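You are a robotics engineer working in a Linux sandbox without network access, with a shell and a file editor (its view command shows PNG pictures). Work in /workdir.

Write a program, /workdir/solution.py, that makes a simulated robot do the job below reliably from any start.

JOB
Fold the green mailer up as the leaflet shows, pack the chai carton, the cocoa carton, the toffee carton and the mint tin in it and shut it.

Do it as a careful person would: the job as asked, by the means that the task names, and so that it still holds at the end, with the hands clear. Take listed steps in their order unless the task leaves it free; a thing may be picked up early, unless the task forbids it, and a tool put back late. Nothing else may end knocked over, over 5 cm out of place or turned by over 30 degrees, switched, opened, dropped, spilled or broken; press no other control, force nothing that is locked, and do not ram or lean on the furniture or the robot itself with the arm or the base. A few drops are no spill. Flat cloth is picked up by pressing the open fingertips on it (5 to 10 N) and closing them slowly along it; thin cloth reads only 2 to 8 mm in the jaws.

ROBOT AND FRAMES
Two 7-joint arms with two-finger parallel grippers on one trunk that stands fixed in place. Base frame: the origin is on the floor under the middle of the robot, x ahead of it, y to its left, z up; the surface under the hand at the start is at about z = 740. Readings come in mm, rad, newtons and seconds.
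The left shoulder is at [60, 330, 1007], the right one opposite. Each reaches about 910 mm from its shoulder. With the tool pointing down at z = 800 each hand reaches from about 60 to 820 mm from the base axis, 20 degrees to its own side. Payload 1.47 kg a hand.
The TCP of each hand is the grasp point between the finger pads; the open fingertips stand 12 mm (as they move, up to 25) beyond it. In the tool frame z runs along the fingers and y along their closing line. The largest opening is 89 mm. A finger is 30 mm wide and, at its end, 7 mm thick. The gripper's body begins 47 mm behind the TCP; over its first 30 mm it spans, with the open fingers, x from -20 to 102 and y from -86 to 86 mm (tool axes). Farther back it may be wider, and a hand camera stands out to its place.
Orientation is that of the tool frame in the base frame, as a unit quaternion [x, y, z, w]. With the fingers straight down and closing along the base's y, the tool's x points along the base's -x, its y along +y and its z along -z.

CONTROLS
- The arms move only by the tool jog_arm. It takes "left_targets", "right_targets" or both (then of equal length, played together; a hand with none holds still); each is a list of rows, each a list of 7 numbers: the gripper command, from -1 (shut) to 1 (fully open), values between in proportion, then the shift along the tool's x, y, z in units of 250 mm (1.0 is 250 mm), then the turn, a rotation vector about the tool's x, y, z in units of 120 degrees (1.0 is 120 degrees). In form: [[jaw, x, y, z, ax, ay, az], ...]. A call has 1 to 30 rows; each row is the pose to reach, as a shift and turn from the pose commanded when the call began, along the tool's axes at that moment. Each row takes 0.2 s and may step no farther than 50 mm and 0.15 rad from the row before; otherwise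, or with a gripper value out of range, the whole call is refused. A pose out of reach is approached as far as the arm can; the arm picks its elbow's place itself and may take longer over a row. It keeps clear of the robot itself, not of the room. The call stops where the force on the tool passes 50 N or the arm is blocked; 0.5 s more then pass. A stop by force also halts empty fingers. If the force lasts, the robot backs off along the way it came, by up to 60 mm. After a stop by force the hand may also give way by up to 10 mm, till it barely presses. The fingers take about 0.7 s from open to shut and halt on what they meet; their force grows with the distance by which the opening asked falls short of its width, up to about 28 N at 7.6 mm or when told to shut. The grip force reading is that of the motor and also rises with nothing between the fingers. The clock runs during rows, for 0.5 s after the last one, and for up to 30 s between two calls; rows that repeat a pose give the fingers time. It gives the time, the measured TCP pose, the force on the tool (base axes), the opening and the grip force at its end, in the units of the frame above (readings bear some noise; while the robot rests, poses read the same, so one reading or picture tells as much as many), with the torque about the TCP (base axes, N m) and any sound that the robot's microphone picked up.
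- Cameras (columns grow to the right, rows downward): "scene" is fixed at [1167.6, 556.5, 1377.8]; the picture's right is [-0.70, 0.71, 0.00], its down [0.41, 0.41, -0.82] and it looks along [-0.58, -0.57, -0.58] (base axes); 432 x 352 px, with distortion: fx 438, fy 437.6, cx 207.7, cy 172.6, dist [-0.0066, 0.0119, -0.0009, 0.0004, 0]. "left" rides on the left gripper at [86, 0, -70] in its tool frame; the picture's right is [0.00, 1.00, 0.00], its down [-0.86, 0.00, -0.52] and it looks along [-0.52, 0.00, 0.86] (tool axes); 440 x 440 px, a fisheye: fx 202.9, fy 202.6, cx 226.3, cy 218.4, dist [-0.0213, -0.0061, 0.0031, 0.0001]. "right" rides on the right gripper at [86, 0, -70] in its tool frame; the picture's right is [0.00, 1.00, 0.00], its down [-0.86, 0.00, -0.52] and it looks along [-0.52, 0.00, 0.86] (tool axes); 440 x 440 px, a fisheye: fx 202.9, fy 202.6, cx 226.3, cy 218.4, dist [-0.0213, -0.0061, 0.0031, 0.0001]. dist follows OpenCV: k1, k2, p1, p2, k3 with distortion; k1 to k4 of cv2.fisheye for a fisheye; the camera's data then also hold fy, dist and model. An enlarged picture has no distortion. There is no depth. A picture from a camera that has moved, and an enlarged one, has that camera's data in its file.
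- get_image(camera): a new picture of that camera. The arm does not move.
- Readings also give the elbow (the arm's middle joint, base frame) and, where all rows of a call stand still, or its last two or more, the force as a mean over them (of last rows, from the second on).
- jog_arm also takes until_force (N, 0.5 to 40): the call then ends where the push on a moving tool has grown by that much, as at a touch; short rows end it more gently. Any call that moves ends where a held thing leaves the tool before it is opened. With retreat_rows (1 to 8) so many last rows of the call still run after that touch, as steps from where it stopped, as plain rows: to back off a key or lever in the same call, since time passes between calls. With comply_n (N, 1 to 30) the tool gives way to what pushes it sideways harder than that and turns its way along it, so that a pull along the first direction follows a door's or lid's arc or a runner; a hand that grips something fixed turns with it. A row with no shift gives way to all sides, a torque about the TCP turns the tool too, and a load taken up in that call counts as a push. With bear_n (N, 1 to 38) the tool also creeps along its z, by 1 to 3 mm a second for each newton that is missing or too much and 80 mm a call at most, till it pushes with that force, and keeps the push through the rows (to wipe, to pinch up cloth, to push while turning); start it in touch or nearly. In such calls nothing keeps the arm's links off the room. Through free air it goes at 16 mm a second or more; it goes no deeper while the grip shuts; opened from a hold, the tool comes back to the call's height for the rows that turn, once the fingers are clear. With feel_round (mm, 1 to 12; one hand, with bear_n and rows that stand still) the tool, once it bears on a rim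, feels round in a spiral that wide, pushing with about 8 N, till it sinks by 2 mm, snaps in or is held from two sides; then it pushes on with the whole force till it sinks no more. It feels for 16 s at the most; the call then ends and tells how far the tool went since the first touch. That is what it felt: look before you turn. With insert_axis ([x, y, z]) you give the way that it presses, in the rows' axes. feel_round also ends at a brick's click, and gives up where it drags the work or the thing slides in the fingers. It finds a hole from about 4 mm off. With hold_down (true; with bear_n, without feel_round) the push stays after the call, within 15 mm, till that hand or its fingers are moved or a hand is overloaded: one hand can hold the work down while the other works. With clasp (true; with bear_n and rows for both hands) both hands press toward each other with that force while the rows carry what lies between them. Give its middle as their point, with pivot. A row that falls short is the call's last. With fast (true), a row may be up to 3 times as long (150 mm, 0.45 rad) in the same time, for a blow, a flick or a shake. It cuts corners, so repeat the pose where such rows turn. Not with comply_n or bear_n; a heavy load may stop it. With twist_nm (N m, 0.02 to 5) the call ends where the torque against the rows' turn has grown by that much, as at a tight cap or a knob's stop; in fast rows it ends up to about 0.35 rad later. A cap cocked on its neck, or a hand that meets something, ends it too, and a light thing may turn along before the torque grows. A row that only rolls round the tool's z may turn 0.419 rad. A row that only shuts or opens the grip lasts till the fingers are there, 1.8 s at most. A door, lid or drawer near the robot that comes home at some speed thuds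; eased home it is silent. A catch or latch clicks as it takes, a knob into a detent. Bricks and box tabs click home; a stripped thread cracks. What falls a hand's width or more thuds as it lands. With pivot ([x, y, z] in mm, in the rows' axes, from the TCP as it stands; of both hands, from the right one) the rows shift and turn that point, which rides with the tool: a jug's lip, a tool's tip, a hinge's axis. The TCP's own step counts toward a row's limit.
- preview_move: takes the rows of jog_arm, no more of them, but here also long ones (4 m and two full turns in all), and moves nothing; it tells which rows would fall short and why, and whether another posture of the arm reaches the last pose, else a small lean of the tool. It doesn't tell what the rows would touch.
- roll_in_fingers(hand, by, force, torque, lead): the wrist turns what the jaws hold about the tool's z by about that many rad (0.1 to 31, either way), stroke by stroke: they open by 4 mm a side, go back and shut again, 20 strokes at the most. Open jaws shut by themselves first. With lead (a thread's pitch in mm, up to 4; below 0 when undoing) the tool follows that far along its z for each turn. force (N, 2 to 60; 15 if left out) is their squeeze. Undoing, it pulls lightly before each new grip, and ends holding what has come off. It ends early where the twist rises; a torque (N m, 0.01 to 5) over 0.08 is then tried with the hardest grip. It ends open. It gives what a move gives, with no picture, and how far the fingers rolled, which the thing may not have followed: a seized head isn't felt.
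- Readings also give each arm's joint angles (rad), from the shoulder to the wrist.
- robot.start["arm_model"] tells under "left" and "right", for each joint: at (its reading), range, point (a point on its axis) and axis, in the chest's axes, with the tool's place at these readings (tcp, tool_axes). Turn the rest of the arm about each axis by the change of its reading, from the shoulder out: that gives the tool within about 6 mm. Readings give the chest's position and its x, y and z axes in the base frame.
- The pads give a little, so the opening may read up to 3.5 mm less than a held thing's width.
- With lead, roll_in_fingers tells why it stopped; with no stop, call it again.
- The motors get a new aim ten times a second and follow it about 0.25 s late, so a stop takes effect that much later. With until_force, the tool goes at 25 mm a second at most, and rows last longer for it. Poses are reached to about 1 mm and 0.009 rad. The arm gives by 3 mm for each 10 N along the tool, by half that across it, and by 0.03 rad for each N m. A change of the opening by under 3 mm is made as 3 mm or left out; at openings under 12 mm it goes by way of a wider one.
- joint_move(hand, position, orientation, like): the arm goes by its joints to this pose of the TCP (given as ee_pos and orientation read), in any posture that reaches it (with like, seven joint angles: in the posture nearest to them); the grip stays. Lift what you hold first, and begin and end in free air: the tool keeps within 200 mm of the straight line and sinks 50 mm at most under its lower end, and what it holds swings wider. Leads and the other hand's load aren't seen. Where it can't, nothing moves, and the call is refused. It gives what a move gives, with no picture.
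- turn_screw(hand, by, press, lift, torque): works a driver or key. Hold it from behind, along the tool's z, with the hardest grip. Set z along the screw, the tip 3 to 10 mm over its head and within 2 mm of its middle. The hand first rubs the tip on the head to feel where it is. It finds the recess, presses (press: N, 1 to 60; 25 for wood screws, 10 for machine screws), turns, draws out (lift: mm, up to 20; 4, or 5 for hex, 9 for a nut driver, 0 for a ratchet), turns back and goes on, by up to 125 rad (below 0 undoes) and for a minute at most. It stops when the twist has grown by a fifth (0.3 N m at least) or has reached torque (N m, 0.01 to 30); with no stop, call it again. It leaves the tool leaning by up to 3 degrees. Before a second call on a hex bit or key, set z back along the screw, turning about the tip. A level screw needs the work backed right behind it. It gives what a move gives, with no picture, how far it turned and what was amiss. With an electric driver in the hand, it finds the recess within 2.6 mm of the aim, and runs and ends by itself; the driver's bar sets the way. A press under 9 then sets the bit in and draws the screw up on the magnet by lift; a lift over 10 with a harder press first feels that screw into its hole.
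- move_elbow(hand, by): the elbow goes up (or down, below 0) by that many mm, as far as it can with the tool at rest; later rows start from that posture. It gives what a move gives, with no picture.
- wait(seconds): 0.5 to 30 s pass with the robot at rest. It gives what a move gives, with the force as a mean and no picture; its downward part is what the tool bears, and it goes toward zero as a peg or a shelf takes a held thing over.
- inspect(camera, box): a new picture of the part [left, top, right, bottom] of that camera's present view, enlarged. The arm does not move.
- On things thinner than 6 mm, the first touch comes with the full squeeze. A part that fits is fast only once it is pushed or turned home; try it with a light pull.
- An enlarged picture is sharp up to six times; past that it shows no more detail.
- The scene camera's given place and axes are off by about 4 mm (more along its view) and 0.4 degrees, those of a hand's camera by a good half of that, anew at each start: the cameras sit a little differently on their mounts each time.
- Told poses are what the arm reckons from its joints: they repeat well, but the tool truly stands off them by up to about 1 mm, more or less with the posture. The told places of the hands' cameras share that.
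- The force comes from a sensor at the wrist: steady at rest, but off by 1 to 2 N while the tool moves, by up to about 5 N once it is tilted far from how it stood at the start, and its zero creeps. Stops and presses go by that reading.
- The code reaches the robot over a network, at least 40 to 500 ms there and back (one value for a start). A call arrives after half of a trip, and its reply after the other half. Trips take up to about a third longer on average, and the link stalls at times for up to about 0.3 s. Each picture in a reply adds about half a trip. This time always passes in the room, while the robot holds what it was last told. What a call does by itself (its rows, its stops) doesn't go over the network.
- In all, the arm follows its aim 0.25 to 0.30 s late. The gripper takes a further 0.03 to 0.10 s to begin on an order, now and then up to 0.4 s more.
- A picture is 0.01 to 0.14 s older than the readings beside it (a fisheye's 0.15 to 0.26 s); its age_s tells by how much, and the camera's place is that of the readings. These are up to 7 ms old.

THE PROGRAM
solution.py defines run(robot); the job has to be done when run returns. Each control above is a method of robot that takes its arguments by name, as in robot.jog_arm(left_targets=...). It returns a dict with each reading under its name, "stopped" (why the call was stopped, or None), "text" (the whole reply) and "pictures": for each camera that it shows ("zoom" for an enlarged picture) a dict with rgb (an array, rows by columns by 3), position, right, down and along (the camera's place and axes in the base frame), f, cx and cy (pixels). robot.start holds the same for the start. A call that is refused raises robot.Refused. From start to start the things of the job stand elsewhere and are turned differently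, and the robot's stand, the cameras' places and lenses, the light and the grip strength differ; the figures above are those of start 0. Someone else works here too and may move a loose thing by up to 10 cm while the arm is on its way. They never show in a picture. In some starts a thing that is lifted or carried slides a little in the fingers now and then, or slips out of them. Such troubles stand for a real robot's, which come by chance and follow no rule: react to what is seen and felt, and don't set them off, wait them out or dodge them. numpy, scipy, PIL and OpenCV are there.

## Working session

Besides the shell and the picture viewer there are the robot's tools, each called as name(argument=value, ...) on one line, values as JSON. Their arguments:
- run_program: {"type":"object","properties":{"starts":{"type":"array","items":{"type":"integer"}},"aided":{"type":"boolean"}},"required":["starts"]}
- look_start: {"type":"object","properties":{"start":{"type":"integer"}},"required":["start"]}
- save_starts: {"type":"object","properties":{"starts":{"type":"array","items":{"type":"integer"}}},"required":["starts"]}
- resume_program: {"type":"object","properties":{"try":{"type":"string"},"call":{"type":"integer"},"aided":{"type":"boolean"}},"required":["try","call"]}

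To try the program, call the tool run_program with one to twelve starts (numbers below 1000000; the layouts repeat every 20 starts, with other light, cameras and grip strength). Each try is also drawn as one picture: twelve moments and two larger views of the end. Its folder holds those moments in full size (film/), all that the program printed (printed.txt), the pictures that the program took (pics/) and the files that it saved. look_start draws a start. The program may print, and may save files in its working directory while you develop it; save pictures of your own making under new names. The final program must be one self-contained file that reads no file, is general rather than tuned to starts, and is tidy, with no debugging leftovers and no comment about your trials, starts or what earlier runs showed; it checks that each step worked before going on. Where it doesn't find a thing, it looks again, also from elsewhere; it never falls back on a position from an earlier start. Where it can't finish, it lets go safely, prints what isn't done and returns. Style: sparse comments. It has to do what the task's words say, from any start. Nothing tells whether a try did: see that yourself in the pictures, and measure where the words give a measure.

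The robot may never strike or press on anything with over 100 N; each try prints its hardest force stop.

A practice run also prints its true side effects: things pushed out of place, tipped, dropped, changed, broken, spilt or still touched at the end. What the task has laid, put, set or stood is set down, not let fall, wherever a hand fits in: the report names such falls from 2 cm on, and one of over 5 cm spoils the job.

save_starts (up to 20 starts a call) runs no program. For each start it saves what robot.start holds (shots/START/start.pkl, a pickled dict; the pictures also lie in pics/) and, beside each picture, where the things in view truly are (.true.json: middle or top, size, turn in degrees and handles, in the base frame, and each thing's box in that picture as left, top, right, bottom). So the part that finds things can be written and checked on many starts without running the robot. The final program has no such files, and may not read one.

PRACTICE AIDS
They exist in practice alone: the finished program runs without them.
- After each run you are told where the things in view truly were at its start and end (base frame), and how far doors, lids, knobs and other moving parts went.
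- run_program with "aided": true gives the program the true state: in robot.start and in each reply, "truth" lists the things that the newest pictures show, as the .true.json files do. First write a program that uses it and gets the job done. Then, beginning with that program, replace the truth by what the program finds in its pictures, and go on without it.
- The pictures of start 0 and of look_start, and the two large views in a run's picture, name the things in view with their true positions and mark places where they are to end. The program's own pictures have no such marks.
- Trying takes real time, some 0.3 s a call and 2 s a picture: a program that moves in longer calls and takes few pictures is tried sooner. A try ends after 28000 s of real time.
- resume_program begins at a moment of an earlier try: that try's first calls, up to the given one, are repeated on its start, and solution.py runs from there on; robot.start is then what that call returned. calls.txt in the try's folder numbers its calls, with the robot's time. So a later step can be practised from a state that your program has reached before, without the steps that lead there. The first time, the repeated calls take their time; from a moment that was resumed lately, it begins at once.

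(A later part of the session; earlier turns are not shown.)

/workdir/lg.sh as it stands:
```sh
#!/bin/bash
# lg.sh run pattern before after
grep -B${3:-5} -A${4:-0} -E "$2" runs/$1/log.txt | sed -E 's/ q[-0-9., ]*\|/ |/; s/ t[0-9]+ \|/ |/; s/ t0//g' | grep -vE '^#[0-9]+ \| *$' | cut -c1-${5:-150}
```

run_program(starts=[200,203,207,210,211,214,217,218], aided=true)

```text
start 200: the program ran to its end; ended at 507 s after 308 calls; force stops 0; side effects: none; picture: runs/035_start200/film.png
truly, at the start (base frame, mm): green mailer middle [598.0, 99.0, 741.0], turned -169.0 degrees; chai carton middle [819.0, 47.0, 751.0], turned -152.0 degrees; green mailer inside top [599.0, 95.0, 743.0], turned -169.0 degrees; cocoa carton middle [753.0, -141.0, 750.0], turned -87.0 degrees; toffee carton middle [818.0, -46.0, 750.0], turned 98.0 degrees; mint tin middle [873.0, -157.0, 749.0], turned -69.0 degrees; green mailer right front ear middle [478.0, 157.0, 741.0], turned to -0.0 degrees (shut 90.0, open 0.0); green mailer right wall top middle [451.0, 71.0, 741.0], turned to -0.0 degrees (shut 90.0, open 0.0); green mailer right outer wall middle [483.0, 77.0, 741.0], turned to -0.0 degrees (shut 90.0, open 0.0); green mailer right inner wall middle [420.0, 65.0, 741.0], turned to -0.0 degrees (shut 90.0, open 0.0); leaflet middle [571.0, -339.0, 873.0], turned -180.0 degrees; green mailer front wall middle [583.0, 178.0, 741.0], turned to 0.0 degrees (shut 90.0, open 0.0); green mailer right back ear middle [507.0, 1.0, 741.0], turned to 0.0 degrees (shut 90.0, open 0.0); green mailer right lid wing middle [532.0, -76.0, 741.0], turned to 0.0 degrees (shut 90.0, open 0.0); green mailer back wall middle [613.0, 20.0, 741.0], turned to -0.0 degrees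 (shut 90.0, open 0.0); green mailer tuck flap middle [642.0, -131.0, 741.0], turned to -0.0 degrees (shut 90.0, open 0.0)
truly, at the end (base frame, mm): green mailer middle [469.0, 116.0, 741.0], turned 91.0 degrees; chai carton middle [703.0, 139.0, 751.0], turned -121.0 degrees; green mailer inside top [465.0, 115.0, 743.0], turned 91.0 degrees; cocoa carton middle [753.0, -141.0, 750.0], turned -87.0 degrees; toffee carton middle [471.0, 89.0, 753.0], turned 1.0 degrees; mint tin middle [470.0, 143.0, 752.0], turned 1.0 degrees; green mailer tuck flap middle [417.0, 115.0, 925.0], turned to 0.0 degrees (shut 90.0, open 0.0); green mailer front wall middle [521.0, 116.0, 770.0], turned to 89.4 degrees (shut 90.0, open 0.0); green mailer left wall top middle [470.0, 30.0, 800.0], turned to 84.3 degrees (shut 90.0, open 0.0); green mailer right lid wing middle [416.0, 213.0, 850.0], turned to 0.1 degrees (shut 90.0, open 0.0); green mailer left front ear middle [500.0, 31.0, 769.0], turned to 89.4 degrees (shut 90.0, open 0.0); green mailer left lid wing middle [419.0, 17.0, 850.0], turned to 0.2 degrees (shut 90.0, open 0.0); green mailer lid middle [417.0, 115.0, 849.0], turned to 0.4 degrees (shut 90.0, open 0.0); green mailer right wall top middle [468.0, 201.0, 800.0], turned to 85.4 degrees (shut 90.0, open 0.0); green mailer left inner wall middle [470.0, 34.0, 772.0], turned to 95.0 degrees (shut 90.0, open 0.0); green mailer left outer wall middle [471.0, 27.0, 771.0], turned to 89.5 degrees (shut 90.0, open 0.0)
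truly, parts that move: green mailer right front ear turns from 90 (shut) to 0 (open) degrees: -0 at the start, -27.8 to 160.4 on the way, 89.4 at the end; green mailer right wall top turns from 90 (shut) to 0 (open) degrees: -0 at the start, -1.3 to 99.2 on the way, 85.4 at the end; green mailer right outer wall turns from 90 (shut) to 0 (open) degrees: -0 at the start, -4.1 to 90.5 on the way, 89.5 at the end; green mailer right inner wall turns from 90 (shut) to 0 (open) degrees: -0 at the start, -0.9 to 109.4 on the way, 93.9 at the end; green mailer front wall turns from 90 (shut) to 0 (open) degrees: 0 at the start, 0 to 148.4 on the way, 89.4 at the end; green mailer right back ear turns from 90 (shut) to 0 (open) degrees: 0 at the start, -0.8 to 156.1 on the way, 89.7 at the end; green mailer right lid wing turns from 90 (shut) to 0 (open) degrees: 0 at the start, 0 to 0.1 on the way, 0.1 at the end; green mailer back wall turns from 90 (shut) to 0 (open) degrees: -0 at the start, -0 to 136.3 on the way, 89.5 at the end

start 203: the program ran to its end; ended at 676 s after 457 calls; force stops 0; side effects: none; picture: runs/035_start203/film.png
truly, at the start (base frame, mm): green mailer middle [502.0, 108.0, 741.0], turned 176.0 degrees; chai carton middle [775.0, 148.0, 751.0], turned 76.0 degrees; green mailer inside top [502.0, 104.0, 743.0], turned 176.0 degrees; cocoa carton middle [749.0, -79.0, 750.0], turned -170.0 degrees; toffee carton middle [772.0, -7.0, 750.0], turned 163.0 degrees; mint tin middle [654.0, -178.0, 749.0], turned 172.0 degrees; green mailer right front ear middle [400.0, 194.0, 741.0], turned to -0.0 degrees (shut 90.0, open 0.0); leaflet middle [501.0, -344.0, 873.0], turned -180.0 degrees; green mailer right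 outer wall middle [385.0, 116.0, 741.0], turned to -0.0 degrees (shut 90.0, open 0.0); green mailer front wall middle [508.0, 188.0, 741.0], turned to 0.0 degrees (shut 90.0, open 0.0); green mailer right wall top middle [352.0, 119.0, 741.0], turned to -0.0 degrees (shut 90.0, open 0.0); green mailer right inner wall middle [321.0, 121.0, 741.0], turned to -0.0 degrees (shut 90.0, open 0.0); green mailer tuck flap middle [485.0, -126.0, 741.0], turned to -0.0 degrees (shut 90.0, open 0.0); green mailer right back ear middle [389.0, 37.0, 741.0], turned to 0.0 degrees (shut 90.0, open 0.0); green mailer back wall middle [496.0, 27.0, 741.0], turned to -0.0 degrees (shut 90.0, open 0.0); green mailer right lid wing middle [392.0, -45.0, 741.0], turned to 0.0 degrees (shut 90.0, open 0.0)
truly, at the end (base frame, mm): green mailer middle [473.0, 113.0, 741.0], turned 90.0 degrees; green mailer right wall top middle [473.0, 198.0, 800.0], turned to 81.5 degrees (shut 90.0, open 0.0); green mailer right front ear middle [502.0, 198.0, 769.0], turned to 89.4 degrees (shut 90.0, open 0.0); leaflet middle [501.0, -344.0, 873.0], turned -180.0 degrees; green mailer right outer wall middle [473.0, 202.0, 771.0], turned to 89.6 degrees (shut 90.0, open 0.0); green mailer right inner wall middle [473.0, 194.0, 772.0], turned to 97.7 degrees (shut 90.0, open 0.0); green mailer right lid wing middle [472.0, 189.0, 777.0], turned to 93.5 degrees (shut 90.0, open 0.0); green mailer lid middle [473.0, 113.0, 798.0], turned to 91.1 degrees (shut 90.0, open 0.0); green mailer front wall middle [525.0, 113.0, 770.0], turned to 89.3 degrees (shut 90.0, open 0.0); green mailer tuck flap middle [522.0, 113.0, 770.0], turned to 88.5 degrees (shut 90.0, open 0.0); green mailer back wall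 middle [422.0, 113.0, 771.0], turned to 91.1 degrees (shut 90.0, open 0.0); green mailer left wall top middle [474.0, 28.0, 800.0], turned to 80.5 degrees (shut 90.0, open 0.0); green mailer left lid wing middle [473.0, 38.0, 777.0], turned to 95.0 degrees (shut 90.0, open 0.0); green mailer left inner wall middle [474.0, 32.0, 772.0], turned to 98.7 degrees (shut 90.0, open 0.0); green mailer left outer wall middle [474.0, 24.0, 771.0], turned to 89.6 degrees (shut 90.0, open 0.0)
truly, parts that move: green mailer right front ear turns from 90 (shut) to 0 (open) degrees: -0 at the start, -27.8 to 159.1 on the way, 89.4 at the end; green mailer right outer wall turns from 90 (shut) to 0 (open) degrees: -0 at the start, -4 to 90.5 on the way, 89.6 at the end; green mailer front wall turns from 90 (shut) to 0 (open) degrees: 0 at the start, 0 to 148.3 on the way, 89.3 at the end; green mailer right wall top turns from 90 (shut) to 0 (open) degrees: -0 at the start, -1.2 to 99.4 on the way, 81.5 at the end; green mailer right inner wall turns from 90 (shut) to 0 (open) degrees: -0 at the start, -0.8 to 109.3 on the way, 97.7 at the end; green mailer tuck flap turns from 90 (shut) to 0 (open) degrees: -0 at the start, -0 to 122.8 on the way, 88.5 at the end; green mailer right back ear turns from 90 (shut) to 0 (open) degrees: 0 at the start, -1.1 to 158.5 on the way, 89.5 at the end; green mailer back wall turns from 90 (shut) to 0 (open) degrees: -0 at the start, -0 to 136.5 on the way, 91.1 at the end

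start 207: the program ran to its end; ended at 776 s after 500 calls; force stops 0; side effects: none; picture: runs/035_start207/film.png
truly, at the start (base frame, mm): green mailer middle [521.0, -86.0, 741.0], turned 30.0 degrees; chai carton middle [881.0, -280.0, 751.0], turned -121.0 degrees; green mailer inside top [519.0, -82.0, 743.0], turned 30.0 degrees; cocoa carton middle [799.0, -17.0, 750.0], turned 133.0 degrees; toffee carton middle [817.0, -117.0, 750.0], turned 93.0 degrees; mint tin middle [719.0, -222.0, 749.0], turned -20.0 degrees; green mailer tuck flap middle [405.0, 118.0, 741.0], turned to -0.0 degrees (shut 90.0, open 0.0); green mailer lid middle [442.0, 52.0, 741.0], turned to -0.0 degrees (shut 90.0, open 0.0); green mailer right lid wing middle [527.0, 102.0, 741.0], turned to 0.0 degrees (shut 90.0, open 0.0); leaflet middle [499.0, -416.0, 873.0], turned 179.0 degrees; green mailer back wall middle [481.0, -16.0, 741.0], turned to -0.0 degrees (shut 90.0, open 0.0); green mailer left lid wing middle [357.0, 4.0, 741.0], turned to 0.0 degrees (shut 90.0, open 0.0); green mailer right back ear middle [575.0, 36.0, 741.0], turned to 0.0 degrees (shut 90.0, open 0.0); green mailer left inner wall middle [364.0, -176.0, 741.0], turned to -0.0 degrees (shut 90.0, open 0.0); green mailer left front ear middle [468.0, -208.0, 741.0], turned to -0.0 degrees (shut 90.0, open 0.0); green mailer left wall top middle [391.0, -160.0, 741.0], turned to -0.0 degrees (shut 90.0, open 0.0)
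truly, at the end (base frame, mm): green mailer middle [488.0, 14.0, 741.0], turned 91.0 degrees; green mailer right wall top middle [486.0, 99.0, 800.0], turned to 85.4 degrees (shut 90.0, open 0.0); green mailer right front ear middle [516.0, 99.0, 769.0], turned to 89.4 degrees (shut 90.0, open 0.0); green mailer right outer wall middle [486.0, 102.0, 771.0], turned to 89.5 degrees (shut 90.0, open 0.0); green mailer right lid wing middle [486.0, 89.0, 777.0], turned to 95.1 degrees (shut 90.0, open 0.0); green mailer right inner wall middle [486.0, 95.0, 772.0], turned to 93.9 degrees (shut 90.0, open 0.0); leaflet middle [499.0, -416.0, 873.0], turned 179.0 degrees; green mailer lid middle [488.0, 14.0, 798.0], turned to 90.8 degrees (shut 90.0, open 0.0); green mailer front wall middle [540.0, 15.0, 770.0], turned to 89.3 degrees (shut 90.0, open 0.0); green mailer tuck flap middle [537.0, 15.0, 771.0], turned to 88.8 degrees (shut 90.0, open 0.0); green mailer back wall middle [437.0, 13.0, 771.0], turned to 91.1 degrees (shut 90.0, open 0.0); green mailer left wall top middle [490.0, -72.0, 800.0], turned to 81.5 degrees (shut 90.0, open 0.0); green mailer left lid wing middle [489.0, -62.0, 777.0], turned to 94.7 degrees (shut 90.0, open 0.0); green mailer left front ear middle [519.0, -71.0, 769.0], turned to 89.4 degrees (shut 90.0, open 0.0); green mailer left inner wall middle [490.0, -68.0, 772.0], turned to 97.7 degrees (shut 90.0, open 0.0); green mailer left outer wall middle [490.0, -75.0, 771.0], turned to 89.6 degrees (shut 90.0, open 0.0)
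truly, parts that move: green mailer tuck flap turns from 90 (shut) to 0 (open) degrees: -0 at the start, -0 to 122.8 on the way, 88.8 at the end; green mailer lid turns from 90 (shut) to 0 (open) degrees: -0 at the start, -1 to 90.8 on the way, 90.8 at the end; green mailer right lid wing turns from 90 (shut) to 0 (open) degrees: 0 at the start, 0 to 164.7 on the way, 95.1 at the end; green mailer back wall turns from 90 (shut) to 0 (open) degrees: -0 at the start, -0.2 to 136.3 on the way, 91.1 at the end; green mailer left lid wing turns from 90 (shut) to 0 (open) degrees: 0 at the start, 0 to 166.4 on the way, 94.7 at the end; green mailer right back ear turns from 90 (shut) to 0 (open) degrees: 0 at the start, -0.8 to 158.9 on the way, 90 at the end; green mailer left inner wall turns from 90 (shut) to 0 (open) degrees: -0 at the start, -0 to 109.7 on the way, 97.7 at the end; green mailer left front ear turns from 90 (shut) to 0 (open) degrees: -0 at the start, -27.8 to 156.1 on the way, 89.4 at the end

start 210: the program ran to its end; ended at 178 s after 136 calls; force stops 1, the hardest at 50 N; side effects: mailer flap is still touched; picture: runs/035_start210/film.png
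truly, at the start (base frame, mm): green mailer middle [629.0, 88.0, 741.0], turned 48.0 degrees; chai carton middle [877.0, 187.0, 751.0], turned 166.0 degrees; green mailer inside top [626.0, 90.0, 743.0], turned 48.0 degrees; cocoa carton middle [823.0, -1.0, 750.0], turned 124.0 degrees; toffee carton middle [803.0, -198.0, 750.0], turned 148.0 degrees; mint tin middle [747.0, -95.0, 749.0], turned -2.0 degrees; green mailer tuck flap middle [455.0, 245.0, 741.0], turned to -0.0 degrees (shut 90.0, open 0.0); green mailer left lid wing middle [445.0, 122.0, 741.0], turned to 0.0 degrees (shut 90.0, open 0.0); green mailer lid middle [511.0, 195.0, 741.0], turned to -0.0 degrees (shut 90.0, open 0.0); green mailer back wall middle [569.0, 142.0, 741.0], turned to -0.0 degrees (shut 90.0, open 0.0); green mailer left back ear middle [498.0, 61.0, 741.0], turned to 0.0 degrees (shut 90.0, open 0.0); green mailer right lid wing middle [576.0, 268.0, 741.0], turned to 0.0 degrees (shut 90.0, open 0.0); leaflet middle [530.0, -343.0, 873.0], turned -179.0 degrees; green mailer right back ear middle [642.0, 220.0, 741.0], turned to 0.0 degrees (shut 90.0, open 0.0); green mailer left outer wall middle [550.0, 1.0, 741.0], turned to -0.0 degrees (shut 90.0, open 0.0); green mailer left wall top middle [528.0, -23.0, 741.0], turned to -0.0 degrees (shut 90.0, open 0.0)
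truly, at the end (base frame, mm): green mailer middle [494.0, 188.0, 741.0], turned 76.0 degrees; chai carton middle [877.0, 187.0, 751.0], turned 166.0 degrees; green mailer inside top [490.0, 189.0, 743.0], turned 76.0 degrees; cocoa carton middle [823.0, -1.0, 750.0], turned 124.0 degrees; mint tin middle [758.0, -62.0, 749.0], turned -17.0 degrees; green mailer right lid wing middle [440.0, 302.0, 846.0], turned to -0.5 degrees (shut 90.0, open 0.0); green mailer tuck flap middle [399.0, 211.0, 919.0], turned to 0.2 degrees (shut 90.0, open 0.0); green mailer lid middle [417.0, 206.0, 846.0], turned to 0.2 degrees (shut 90.0, open 0.0); green mailer right back ear middle [463.0, 306.0, 768.0], turned to 1.0 degrees (shut 90.0, open 0.0); green mailer back wall middle [437.0, 202.0, 770.0], turned to 75.3 degrees (shut 90.0, open 0.0); green mailer right outer wall middle [522.0, 302.0, 741.0], turned to -1.2 degrees (shut 90.0, open 0.0); green mailer right wall top middle [529.0, 333.0, 740.0], turned to -1.2 degrees (shut 90.0, open 0.0); leaflet middle [559.0, -211.0, 873.0], turned -179.0 degrees; green mailer right front ear middle [575.0, 278.0, 769.0], turned to -12.9 degrees (shut 90.0, open 0.0); green mailer right inner wall middle [537.0, 364.0, 738.0], turned to -0.9 degrees (shut 90.0, open 0.0); green mailer left lid wing middle [394.0, 111.0, 846.0], turned to 0.3 degrees (shut 90.0, open 0.0)
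truly, parts that move: green mailer tuck flap turns from 90 (shut) to 0 (open) degrees: -0 at the start, -0 to 0.2 on the way, 0.2 at the end; green mailer left lid wing turns from 90 (shut) to 0 (open) degrees: 0 at the start, 0 to 0.3 on the way, 0.3 at the end; green mailer lid turns from 90 (shut) to 0 (open) degrees: -0 at the start, -0 to 0.7 on the way, 0.2 at the end; green mailer back wall turns from 90 (shut) to 0 (open) degrees: -0 at the start, -0.1 to 136.2 on the way, 75.3 at the end; green mailer left back ear turns from 90 (shut) to 0 (open) degrees: 0 at the start, 0 to 0.4 on the way, 0.3 at the end; green mailer right lid wing turns from 90 (shut) to 0 (open) degrees: 0 at the start, -0.5 to 0.3 on the way, -0.5 at the end; green mailer right back ear turns from 90 (shut) to 0 (open) degrees: 0 at the start, -0.6 to 1 on the way, 1 at the end; green mailer left outer wall turns from 90 (shut) to 0 (open) degrees: -0 at the start, -0 to 0.3 on the way, 0.3 at the end

start 211: the program ran to its end; ended at 638 s after 403 calls; force stops 0; side effects: none; picture: runs/035_start211/film.png
truly, at the start (base frame, mm): green mailer middle [519.0, 27.0, 741.0], turned -176.0 degrees; chai carton middle [895.0, 85.0, 751.0], turned -79.0 degrees; green mailer inside top [519.0, 23.0, 743.0], turned -176.0 degrees; cocoa carton middle [817.0, 12.0, 750.0], turned 172.0 degrees; toffee carton middle [723.0, -213.0, 750.0], turned -119.0 degrees; mint tin middle [707.0, -91.0, 749.0], turned -19.0 degrees; green mailer right front ear middle [406.0, 98.0, 741.0], turned to -0.0 degrees (shut 90.0, open 0.0); green mailer right lid wing middle [433.0, -140.0, 741.0], turned to 0.0 degrees (shut 90.0, open 0.0); green mailer front wall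 middle [513.0, 107.0, 741.0], turned to 0.0 degrees (shut 90.0, open 0.0); green mailer tuck flap middle [536.0, -207.0, 741.0], turned to -0.0 degrees (shut 90.0, open 0.0); green mailer lid middle [530.0, -132.0, 741.0], turned to -0.0 degrees (shut 90.0, open 0.0); green mailer right outer wall middle [402.0, 18.0, 741.0], turned to -0.0 degrees (shut 90.0, open 0.0); leaflet middle [582.0, -430.0, 873.0], turned 179.0 degrees; green mailer right back ear middle [417.0, -60.0, 741.0], turned to 0.0 degrees (shut 90.0, open 0.0); green mailer right wall top middle [369.0, 16.0, 741.0], turned to -0.0 degrees (shut 90.0, open 0.0); green mailer right inner wall middle [338.0, 13.0, 741.0], turned to -0.0 degrees (shut 90.0, open 0.0)
truly, at the end (base frame, mm): green mailer middle [485.0, 14.0, 741.0], turned 90.0 degrees; green mailer right wall top middle [484.0, 99.0, 800.0], turned to 82.8 degrees (shut 90.0, open 0.0); leaflet middle [582.0, -430.0, 873.0], turned 179.0 degrees; green mailer right front ear middle [514.0, 100.0, 769.0], turned to 89.4 degrees (shut 90.0, open 0.0); green mailer right outer wall middle [484.0, 103.0, 771.0], turned to 89.6 degrees (shut 90.0, open 0.0); green mailer right lid wing middle [484.0, 90.0, 777.0], turned to 94.6 degrees (shut 90.0, open 0.0); green mailer right inner wall middle [484.0, 96.0, 772.0], turned to 96.5 degrees (shut 90.0, open 0.0); green mailer lid middle [485.0, 14.0, 798.0], turned to 90.6 degrees (shut 90.0, open 0.0); green mailer tuck flap middle [534.0, 15.0, 771.0], turned to 89.0 degrees (shut 90.0, open 0.0); green mailer front wall middle [537.0, 15.0, 770.0], turned to 89.3 degrees (shut 90.0, open 0.0); green mailer back wall middle [434.0, 14.0, 771.0], turned to 91.1 degrees (shut 90.0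, open 0.0); green mailer left wall top middle [486.0, -71.0, 800.0], turned to 84.9 degrees (shut 90.0, open 0.0); green mailer left inner wall middle [486.0, -67.0, 772.0], turned to 94.4 degrees (shut 90.0, open 0.0); green mailer left outer wall middle [486.0, -74.0, 771.0], turned to 89.5 degrees (shut 90.0, open 0.0)
truly, parts that move: green mailer right front ear turns from 90 (shut) to 0 (open) degrees: -0 at the start, -27.8 to 160 on the way, 89.4 at the end; green mailer right lid wing turns from 90 (shut) to 0 (open) degrees: 0 at the start, 0 to 164.9 on the way, 94.6 at the end; green mailer front wall turns from 90 (shut) to 0 (open) degrees: 0 at the start, -0.1 to 148.2 on the way, 89.3 at the end; green mailer tuck flap turns from 90 (shut) to 0 (open) degrees: -0 at the start, -0 to 122.5 on the way, 89 at the end; green mailer lid turns from 90 (shut) to 0 (open) degrees: -0 at the start, -0.9 to 90.6 on the way, 90.6 at the end; green mailer right outer wall turns from 90 (shut) to 0 (open) degrees: -0 at the start, -3.8 to 90.5 on the way, 89.6 at the end; green mailer right back ear turns from 90 (shut) to 0 (open) degrees: 0 at the start, -0.8 to 157 on the way, 89.5 at the end; green mailer right wall top turns from 90 (shut) to 0 (open) degrees: -0 at the start, -1.1 to 99.3 on the way, 82.8 at the end

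start 214: the program ran to its end; ended at 634 s after 436 calls; force stops 0; side effects: none; picture: runs/035_start214/film.png
truly, at the start (base frame, mm): green mailer middle [535.0, 80.0, 741.0], turned -169.0 degrees; chai carton middle [807.0, -165.0, 751.0], turned -14.0 degrees; green mailer inside top [536.0, 76.0, 743.0], turned -169.0 degrees; cocoa carton middle [815.0, 82.0, 750.0], turned -63.0 degrees; toffee carton middle [850.0, 178.0, 750.0], turned -92.0 degrees; mint tin middle [796.0, -40.0, 749.0], turned 173.0 degrees; green mailer right front ear middle [415.0, 137.0, 741.0], turned to -0.0 degrees (shut 90.0, open 0.0); green mailer right lid wing middle [470.0, -95.0, 741.0], turned to 0.0 degrees (shut 90.0, open 0.0); green mailer front wall middle [520.0, 159.0, 741.0], turned to 0.0 degrees (shut 90.0, open 0.0); green mailer right outer wall middle [420.0, 58.0, 741.0], turned to -0.0 degrees (shut 90.0, open 0.0); green mailer right wall top middle [388.0, 52.0, 741.0], turned to -0.0 degrees (shut 90.0, open 0.0); leaflet middle [556.0, -337.0, 873.0], turned -176.0 degrees; green mailer right back ear middle [445.0, -18.0, 741.0], turned to 0.0 degrees (shut 90.0, open 0.0); green mailer right inner wall middle [357.0, 46.0, 741.0], turned to -0.0 degrees (shut 90.0, open 0.0); green mailer lid middle [566.0, -77.0, 741.0], turned to -0.0 degrees (shut 90.0, open 0.0); green mailer tuck flap middle [580.0, -150.0, 741.0], turned to -0.0 degrees (shut 90.0, open 0.0)
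truly, at the end (base frame, mm): green mailer middle [474.0, 111.0, 741.0], turned 89.0 degrees; green mailer right wall top middle [475.0, 196.0, 800.0], turned to 81.4 degrees (shut 90.0, open 0.0); leaflet middle [556.0, -337.0, 873.0], turned -176.0 degrees; green mailer right front ear middle [504.0, 196.0, 769.0], turned to 89.4 degrees (shut 90.0, open 0.0); green mailer right outer wall middle [475.0, 200.0, 771.0], turned to 89.6 degrees (shut 90.0, open 0.0); green mailer right lid wing middle [474.0, 186.0, 777.0], turned to 94.5 degrees (shut 90.0, open 0.0); green mailer right inner wall middle [475.0, 192.0, 772.0], turned to 97.8 degrees (shut 90.0, open 0.0); green mailer lid middle [474.0, 111.0, 798.0], turned to 90.1 degrees (shut 90.0, open 0.0); green mailer tuck flap middle [523.0, 110.0, 772.0], turned to 89.5 degrees (shut 90.0, open 0.0); green mailer front wall middle [526.0, 110.0, 770.0], turned to 89.3 degrees (shut 90.0, open 0.0); green mailer back wall middle [423.0, 112.0, 771.0], turned to 91.1 degrees (shut 90.0, open 0.0); green mailer left wall top middle [473.0, 26.0, 800.0], turned to 79.6 degrees (shut 90.0, open 0.0); green mailer left lid wing middle [473.0, 35.0, 777.0], turned to 93.5 degrees (shut 90.0, open 0.0); green mailer left front ear middle [502.0, 26.0, 769.0], turned to 89.4 degrees (shut 90.0, open 0.0); green mailer left inner wall middle [473.0, 30.0, 773.0], turned to 99.6 degrees (shut 90.0, open 0.0); green mailer left outer wall middle [473.0, 23.0, 771.0], turned to 89.6 degrees (shut 90.0, open 0.0)
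truly, parts that move: green mailer right front ear turns from 90 (shut) to 0 (open) degrees: -0 at the start, -27.8 to 162.6 on the way, 89.4 at the end; green mailer right lid wing turns from 90 (shut) to 0 (open) degrees: 0 at the start, 0 to 164.7 on the way, 94.5 at the end; green mailer front wall turns from 90 (shut) to 0 (open) degrees: 0 at the start, 0 to 148.2 on the way, 89.3 at the end; green mailer right outer wall turns from 90 (shut) to 0 (open) degrees: -0 at the start, -4.4 to 90.5 on the way, 89.6 at the end; green mailer right wall top turns from 90 (shut) to 0 (open) degrees: -0 at the start, -1.4 to 98.9 on the way, 81.4 at the end; green mailer right back ear turns from 90 (shut) to 0 (open) degrees: 0 at the start, -0.5 to 153.6 on the way, 89.5 at the end; green mailer right inner wall turns from 90 (shut) to 0 (open) degrees: -0 at the start, -1 to 109.3 on the way, 97.8 at the end; green mailer lid turns from 90 (shut) to 0 (open) degrees: -0 at the start, -0.6 to 90.1 on the way, 90.1 at the end

start 217: the program ran to its end; ended at 632 s after 415 calls; force stops 0; side effects: none; picture: runs/035_start217/film.png
truly, at the start (base frame, mm): green mailer middle [447.0, 65.0, 741.0], turned 157.0 degrees; chai carton middle [767.0, 6.0, 751.0], turned 3.0 degrees; green mailer inside top [446.0, 61.0, 743.0], turned 157.0 degrees; cocoa carton middle [664.0, -119.0, 750.0], turned 152.0 degrees; toffee carton middle [817.0, -86.0, 750.0], turned 84.0 degrees; mint tin middle [674.0, 156.0, 749.0], turned 37.0 degrees; green mailer tuck flap middle [356.0, -152.0, 741.0], turned to -0.0 degrees (shut 90.0, open 0.0); green mailer left lid wing middle [476.0, -121.0, 741.0], turned to 0.0 degrees (shut 90.0, open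 0.0); leaflet middle [613.0, -301.0, 873.0], turned -179.0 degrees; green mailer lid middle [386.0, -82.0, 741.0], turned to -0.0 degrees (shut 90.0, open 0.0); green mailer left back ear middle [516.0, -50.0, 741.0], turned to 0.0 degrees (shut 90.0, open 0.0); green mailer back wall middle [416.0, -10.0, 741.0], turned to -0.0 degrees (shut 90.0, open 0.0); green mailer right front ear middle [379.0, 179.0, 741.0], turned to -0.0 degrees (shut 90.0, open 0.0); green mailer right lid wing middle [295.0, -45.0, 741.0], turned to 0.0 degrees (shut 90.0, open 0.0); green mailer front wall middle [478.0, 139.0, 741.0], turned to 0.0 degrees (shut 90.0, open 0.0); green mailer right outer wall middle [339.0, 110.0, 741.0], turned to -0.0 degrees (shut 90.0, open 0.0)
truly, at the end (base frame, mm): green mailer middle [473.0, 135.0, 741.0], turned 90.0 degrees; leaflet middle [613.0, -301.0, 873.0], turned -179.0 degrees; green mailer right wall top middle [473.0, 220.0, 800.0], turned to 83.3 degrees (shut 90.0, open 0.0); green mailer right front ear middle [502.0, 220.0, 769.0], turned to 89.4 degrees (shut 90.0, open 0.0); green mailer right outer wall middle [473.0, 223.0, 771.0], turned to 89.6 degrees (shut 90.0, open 0.0); green mailer right inner wall middle [473.0, 216.0, 772.0], turned to 95.9 degrees (shut 90.0, open 0.0); green mailer right lid wing middle [472.0, 210.0, 777.0], turned to 96.5 degrees (shut 90.0, open 0.0); green mailer lid middle [473.0, 135.0, 798.0], turned to 90.9 degrees (shut 90.0, open 0.0); green mailer front wall middle [525.0, 135.0, 770.0], turned to 89.3 degrees (shut 90.0, open 0.0); green mailer tuck flap middle [522.0, 135.0, 770.0], turned to 88.7 degrees (shut 90.0, open 0.0); green mailer back wall middle [422.0, 135.0, 771.0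], turned to 91.1 degrees (shut 90.0, open 0.0); green mailer left wall top middle [473.0, 50.0, 800.0], turned to 79.9 degrees (shut 90.0, open 0.0); green mailer left lid wing middle [472.0, 60.0, 777.0], turned to 94.4 degrees (shut 90.0, open 0.0); cardamom pot middle [850.0, 155.0, 777.0], turned -171.0 degrees; green mailer left inner wall middle [473.0, 54.0, 773.0], turned to 99.3 degrees (shut 90.0, open 0.0)
truly, parts that move: green mailer tuck flap turns from 90 (shut) to 0 (open) degrees: -0 at the start, -0 to 124.3 on the way, 88.7 at the end; green mailer left lid wing turns from 90 (shut) to 0 (open) degrees: 0 at the start, 0 to 167.5 on the way, 94.4 at the end; green mailer lid turns from 90 (shut) to 0 (open) degrees: -0 at the start, -1.3 to 90.9 on the way, 90.9 at the end; green mailer left back ear turns from 90 (shut) to 0 (open) degrees: 0 at the start, -1.3 to 157.7 on the way, 89.5 at the end; green mailer back wall turns from 90 (shut) to 0 (open) degrees: -0 at the start, -0 to 136.3 on the way, 91.1 at the end; green mailer right front ear turns from 90 (shut) to 0 (open) degrees: -0 at the start, -27.8 to 158.8 on the way, 89.4 at the end; green mailer right lid wing turns from 90 (shut) to 0 (open) degrees: 0 at the start, 0 to 168.3 on the way, 96.5 at the end; green mailer front wall turns from 90 (shut) to 0 (open) degrees: 0 at the start, 0 to 148.3 on the way, 89.3 at the end

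start 218: the program ran to its end; ended at 835 s after 423 calls; force stops 0; side effects: none; picture: runs/035_start218/film.png
truly, at the start (base frame, mm): green mailer middle [543.0, 45.0, 741.0], turned 178.0 degrees; chai carton middle [750.0, 139.0, 751.0], turned 95.0 degrees; green mailer inside top [543.0, 41.0, 743.0], turned 178.0 degrees; cocoa carton middle [807.0, -36.0, 750.0], turned 136.0 degrees; toffee carton middle [827.0, -174.0, 750.0], turned -116.0 degrees; mint tin middle [712.0, -78.0, 749.0], turned -126.0 degrees; leaflet middle [511.0, -338.0, 873.0], turned 177.0 degrees; green mailer right lid wing middle [439.0, -111.0, 741.0], turned to 0.0 degrees (shut 90.0, open 0.0); green mailer right front ear middle [439.0, 128.0, 741.0], turned to -0.0 degrees (shut 90.0, open 0.0); green mailer tuck flap middle [535.0, -190.0, 741.0], turned to -0.0 degrees (shut 90.0, open 0.0); green mailer lid middle [537.0, -115.0, 741.0], turned to -0.0 degrees (shut 90.0, open 0.0); green mailer right back ear middle [433.0, -31.0, 741.0], turned to 0.0 degrees (shut 90.0, open 0.0); green mailer right outer wall middle [426.0, 49.0, 741.0], turned to -0.0 degrees (shut 90.0, open 0.0); green mailer front wall middle [546.0, 125.0, 741.0], turned to 0.0 degrees (shut 90.0, open 0.0); green mailer right wall top middle [393.0, 50.0, 741.0], turned to -0.0 degrees (shut 90.0, open 0.0); green mailer right inner wall middle [362.0, 51.0, 741.0], turned to -0.0 degrees (shut 90.0, open 0.0)
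truly, at the end (base frame, mm): green mailer middle [472.0, 113.0, 741.0], turned 89.0 degrees; green mailer right wall top middle [473.0, 198.0, 800.0], turned to 85.1 degrees (shut 90.0, open 0.0); green mailer right front ear middle [502.0, 198.0, 769.0], turned to 89.4 degrees (shut 90.0, open 0.0); leaflet middle [511.0, -338.0, 873.0], turned 177.0 degrees; green mailer right outer wall middle [473.0, 202.0, 771.0], turned to 89.5 degrees (shut 90.0, open 0.0); green mailer right inner wall middle [473.0, 194.0, 772.0], turned to 94.1 degrees (shut 90.0, open 0.0); green mailer right lid wing middle [472.0, 188.0, 777.0], turned to 95.4 degrees (shut 90.0, open 0.0); green mailer lid middle [471.0, 113.0, 798.0], turned to 91.1 degrees (shut 90.0, open 0.0); green mailer front wall middle [524.0, 112.0, 770.0], turned to 89.3 degrees (shut 90.0, open 0.0); green mailer tuck flap middle [521.0, 112.0, 770.0], turned to 88.5 degrees (shut 90.0, open 0.0); green mailer back wall middle [421.0, 114.0, 771.0], turned to 91.1 degrees (shut 90.0, open 0.0); green mailer left wall top middle [471.0, 28.0, 800.0], turned to 81.4 degrees (shut 90.0, open 0.0); green mailer left lid wing middle [470.0, 38.0, 777.0], turned to 94.2 degrees (shut 90.0, open 0.0); green mailer left inner wall middle [471.0, 32.0, 772.0], turned to 97.8 degrees (shut 90.0, open 0.0); green mailer left outer wall middle [471.0, 25.0, 771.0], turned to 89.6 degrees (shut 90.0, open 0.0)
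truly, parts that move: green mailer right lid wing turns from 90 (shut) to 0 (open) degrees: 0 at the start, 0 to 164.8 on the way, 95.4 at the end; green mailer right front ear turns from 90 (shut) to 0 (open) degrees: -0 at the start, -33 to 160.8 on the way, 89.4 at the end; green mailer tuck flap turns from 90 (shut) to 0 (open) degrees: -0 at the start, -0 to 123.3 on the way, 88.5 at the end; green mailer lid turns from 90 (shut) to 0 (open) degrees: -0 at the start, -1.5 to 91.1 on the way, 91.1 at the end; green mailer right back ear turns from 90 (shut) to 0 (open) degrees: 0 at the start, -1.3 to 159.7 on the way, 89.4 at the end; green mailer right outer wall turns from 90 (shut) to 0 (open) degrees: -0 at the start, -4.2 to 90.5 on the way, 89.5 at the end; green mailer front wall turns from 90 (shut) to 0 (open) degrees: 0 at the start, 0 to 148.1 on the way, 89.3 at the end; green mailer right wall top turns from 90 (shut) to 0 (open) degrees: -0 at the start, -1.3 to 99 on the way, 85.1 at the end
```

```bash
cd /workdir; ./lg.sh 035_start210 'FAILED' 26 4 190; echo ======; ./lg.sh 035_start200 'FAILED' 22 1 170
```

```text
#105 |L 32,-26,19 o4 F-0,0,17 T27,-12,11 | fw=147 lfe=-21 rfe=-21  
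#106 |L 32,-25,18 o3 F-1,1,16 T34,-21,12 | lfe=-28 rfe=-28  
#107 |L 32,-51,34 o3 F-1,1,2 T-2,18,-1 | M 0,-1,2 155 fw=90 lfe=-13 rfe=-13  
END 477,156,155 s0.58 err -0.3,-0.6,0.2 E229 M 0,-1,2 155 leaf 559,-211 mint -347,80,9 -17 toff -460,170,10 123 chai -350,-196,11 166 coco -380,-3,10 124 fw=90 lfe=-13 rfe=-13
STEP fold_back #108 t130
#109 |L -71,-24,33 o3 F-0,-0,4 | M -16,2,2 60   
#110 |L 74,-52,146 o30 |   
#111 |L 73,-52,145 o30 |   
  SEE #114 box 488,148,60 s0.65 err -1.9,-0.2,-0.2 gap 2.0 1.0s
  BEND ('front', 0) 90
#115 |L 165,110,150 o24 |   
#116 |L 128,110,2 o24 |   
  SEE #120 box 489,148,60 s0.61 err -0.8,-0.1,-0.1 gap 1.1 1.1s
#121 |L 82,88,1 o24 |   
#122 |L 73,82,2 o3 | fw=88  
#123 |L 48,76,26 o3 F-0,-0,1 T-12,-16,3 | M 2,11,2 90 bw=128 row=-4  
#124 |L 73,30,23 o3 F0,1,4 | bw=134  
#125 |L 73,29,22 o3 F1,2,6 T-30,-3,2 | bw=136  
#127 |L 73,52,33 o3 | bw=89  
END 480,154,90 s0.00 err -1.0,-0.6,0.0 E229 M 1,-1,2 90 t1 leaf 559,-211 mint -216,-278,9 -17 toff -345,-343,10 123 chai 33,-397,11 166 coco -155,-343,10 124 bw=89 fw=88 lfe=-13 rfe=-13 row=
STEP fold_right #128 t169
  SEE #132 box 482,155,90 s0.48 err 0.8,0.1,-0.2 gap 2.0 1.5s
#133 |R -329,-66,255 o71 F0,1,-0 |  stopped in row 6 (right hand): the force on the tool passed its limit at 50 N (the readings are from after the stop); the commanded pose is now the measur
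FAILED stopped in row 6 (right hand): the force on the tool passed its limit at 50 N (the readings are from after the stop); the commanded pose is now the measured one
END 482,155,90 s0.48 err 0.8,0.1,-0.2 E229 M -0,1,2 90 t1 leaf 559,-211 mint -216,-277,9 -17 toff -345,-343,10 123 chai 33,-395,11 166 coco -155,-342,10 124 bw=89 fw=88 lfe=-13 rfe=-13 row=-
Not done: locking the right wall, locking the left wall, packing the goods, folding the lid's flaps, shutting the lid (stopped in row 6 (right hand): the force on the tool passed its limit a
#135 |L 71,54,33 o15 |R -329,-66,255 o71 F0,1,-0 | bw=82  
#136 |L 130,55,141 o15 F-1,-0,0 | M 33,-12,1 76 bw=75 row=-1  
======
#277 |R -27,2,83 o34 | toff -27,1,89 1   
#278 |R -26,1,22 o34 | toff -26,-0,27 1   
#279 |R -26,1,9 o34 | toff -26,-0,15 1   
#280 |R -26,1,10 o43 | mint 28,-0,12 1 toff -26,-0,13 1   
#281 |R -26,1,29 o43 |   
#282 |R -27,-18,111 o80 |   
#287 |R -27,-39,131 o80 F-1,0,-0 |   
#288 |R -442,-146,358 o88 F-1,0,1 |   
fetch chai carton
#289 |R -90,-314,39 o61 F-2,1,1 |   
  SEE #293 chai carton 819,47,29 s0.00 err 0.1,0.3,0.7
#294 |R -69,-355,18 o61 F-1,1,0 |   
#295 |R -68,-354,18 o38 F-1,1,1 | chai -73,-346,12 -151   
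#296 |R 29,-239,51 o38 F-1,1,0 | chai 21,-233,44 -121   
#297 |R 29,-239,30 o38 F-2,1,1 | chai 21,-233,24 -121   
#298 |R 29,-238,18 o38 F-1,1,0 | chai 21,-233,11 -121   
#299 |R 26,-237,18 o62 F-2,1,0 |   
#300 |R 13,-228,155 o62 F-1,1,0 |   
#301 |R 14,-230,156 o62 F-2,1,1 |   
  SEE #304 chai carton 703,139,60 s0.00 err -0.5,0.0,0.9
FAILED Traceback (most recent call last):
  File "solution.py", line 1337, in f
```

```bash
cd /workdir && for s in 203 207; do ./lg.sh 035_start$s 'level_side' 2 7 130; echo; done
```

```text
#145 |L 86,-8,22 o10 F4,2,8 | M 0,-3,1 91 riw=104 rwt=76  
#146 |L 86,-8,20 o10 F4,2,10 | riw=100 rwt=80  ['heard: click']
level_side 1
#147 |L 85,-9,20 o36 F1,-0,0 |R -83,-10,20 o10 F0,-1,0 | M 2,-3,1 91   
#148 |L 85,-7,67 o0 F1,-0,0 |   
#149 |L 85,-7,63 o0 F1,-0,0 |   
#150 |L 85,-8,63 o0 F1,2,6 |   
#151 |L F1,3,9 | riw=98  
#152 |L 84,-8,122 o36 F1,-0,0 |   
#153 |L 202,-103,269 o89 F0,-0,1 |   
#154 |L 202,-101,269 o89 |   
#155 |L 201,-102,269 o89 |R -123,0,21 o10 | M -38,7,2 91   
level_side -1
#156 |R -83,-10,21 o36 | liw=99  
#157 |R -85,-7,67 o0 F-0,-1,0 |   
#158 |R -85,-7,64 o0 |   
#159 |R -85,-8,63 o0 F-1,0,5 |   
#161 |R F-1,1,9 |   
#162 |R F-1,3,11 |   

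#178 |L 83,-9,22 o15 F0,6,20 T8,15,22 |R -85,-16,14 o10 F3,-1,-0 T11,8,-31 | M -0,-4,1 89   
#179 |L 85,-10,14 o10 F1,-2,7 T-10,11,20 |R -85,-16,14 o10 F0,-1,-0 T7,10,-28 | rwt=82  ['heard: click']
level_side 1
#180 |L 85,-10,14 o36 F1,-1,-0 |   
#181 |L 85,-7,67 o0 |   
#182 |L 85,-7,64 o0 |   
#183 |L 85,-8,63 o0 F1,2,4 |   
#184 |L 84,-8,63 o0 F1,2,7 |   
#185 | riw=94 rwt=85  
#186 |L 84,-7,122 o36 F1,-0,0 |   
--
#188 |L 206,-92,269 o89 F1,-0,-0 T-1,20,-5 |   
#189 |R -123,-25,15 o9 F1,-0,-0 | M -40,-8,2 92   
level_side -1
#190 |R -85,-16,15 o35 F1,-0,-0 | liw=99  
#191 |R -85,-7,67 o0 F1,-1,-0 |   
#192 |R -85,-7,64 o0 F1,-0,0 |   
#193 |R -84,-7,63 o0 F-0,1,5 |   
#194 |R F-0,1,7 |   
#195 | lwt=82  
#196 |R -85,-7,122 o36 F1,-0,-0 |   
```

```bash
cd /workdir && ./lg.sh 035_start200 'FAILED' 0 22 260 | grep -v '\^\^' | tail -12; echo =====; grep -E '\|R ' runs/035_start210/log.txt | tail -5 | cut -c1-200; head -3 runs/035_start210/calls.txt | cut -c1-300; grep -n joint_move runs/035_start210/calls.txt | cut -c1-250; ls runs/035_start210/film runs/035_start210/pics | tail -30 | tr '\n' ' '
```

```text
    self.park(1, -1)
  File "solution.py", line 752, in park
    self.arms.repose(hand, (vec(min(x, 660), y, max(z, TABLE + 230)), tool(vec(-.2, 0, 1), X)), POSTURES[hand])
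  File "solution.py", line 210, in repose
    self.note(self.robot.joint_move(hand=hand, position=pose[0].tolist(), like=list(like),
                                    orientation=Rot.from_matrix(pose[1]).as_quat().tolist()))
  File "solution.py", line 1303, in f
    _N[0]+=1; r=getattr(s.r,n)(**k); _T.update(_truth(r)); return r
=====
#73 t78 |L 80,79,6 o0 F2,-3,8 T-7,-20,-1 |R -81,16,6 o0 F-1,4,8 T5,18,-3 q0.4,0.1,-0.1,2.6,0.6,0.4,1.3 0.7,0.6,-0.1,1.8,0.4,0.6,1.9 | M 33,-6,1 154 t0   
#74 t80 |L 134,59,142 o0 |R -135,38,142 o0 q0.4,-0.3,-0.2,2.5,0.2,0.9,1.6 0.6,0.3,-0.1,1.8,0.3,0.9,1.9 |   
#79 t86 |R -310,396,359 o89 F1,-0,-0 q0.1,0.2,-0.3,1.4,0.5,1.4,-0.2 |   
#133 t174 |R -329,-66,255 o71 F0,1,-0 q0.4,0.1,-0.4,1.9,0.7,1.2,-0.3 |  stopped in row 6 (right hand): the force on the tool passed its limit at 50 N (the readings are from after the stop); the comman
#135 t176 |L 71,54,33 o15 |R -329,-66,255 o71 F0,1,-0 q | bw=82  
1 1.0 s wait
2 1.1 s get_image
3 1.2 s get_image
17:17 15.4 s joint_move
18:18 20.3 s joint_move
80:80 86.5 s joint_move
108_scene.json 108_scene.png 109_left.json 109_left.png 110_right.json 110_right.png 124_zoom.json 124_zoom.png 129_scene.json 129_scene.png 130_left.json 130_left.png 131_right.json 131_right.png 136_scene.json 136_scene.png 137_left.json 137_left.png 138_right.json 138_right.png 148_zoom.json 148_zoom.png 150_scene.json 150_scene.png 151_left.json 151_left.png 152_right.json 152_right.png 154_zoom.json 154_zoom.png 
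```

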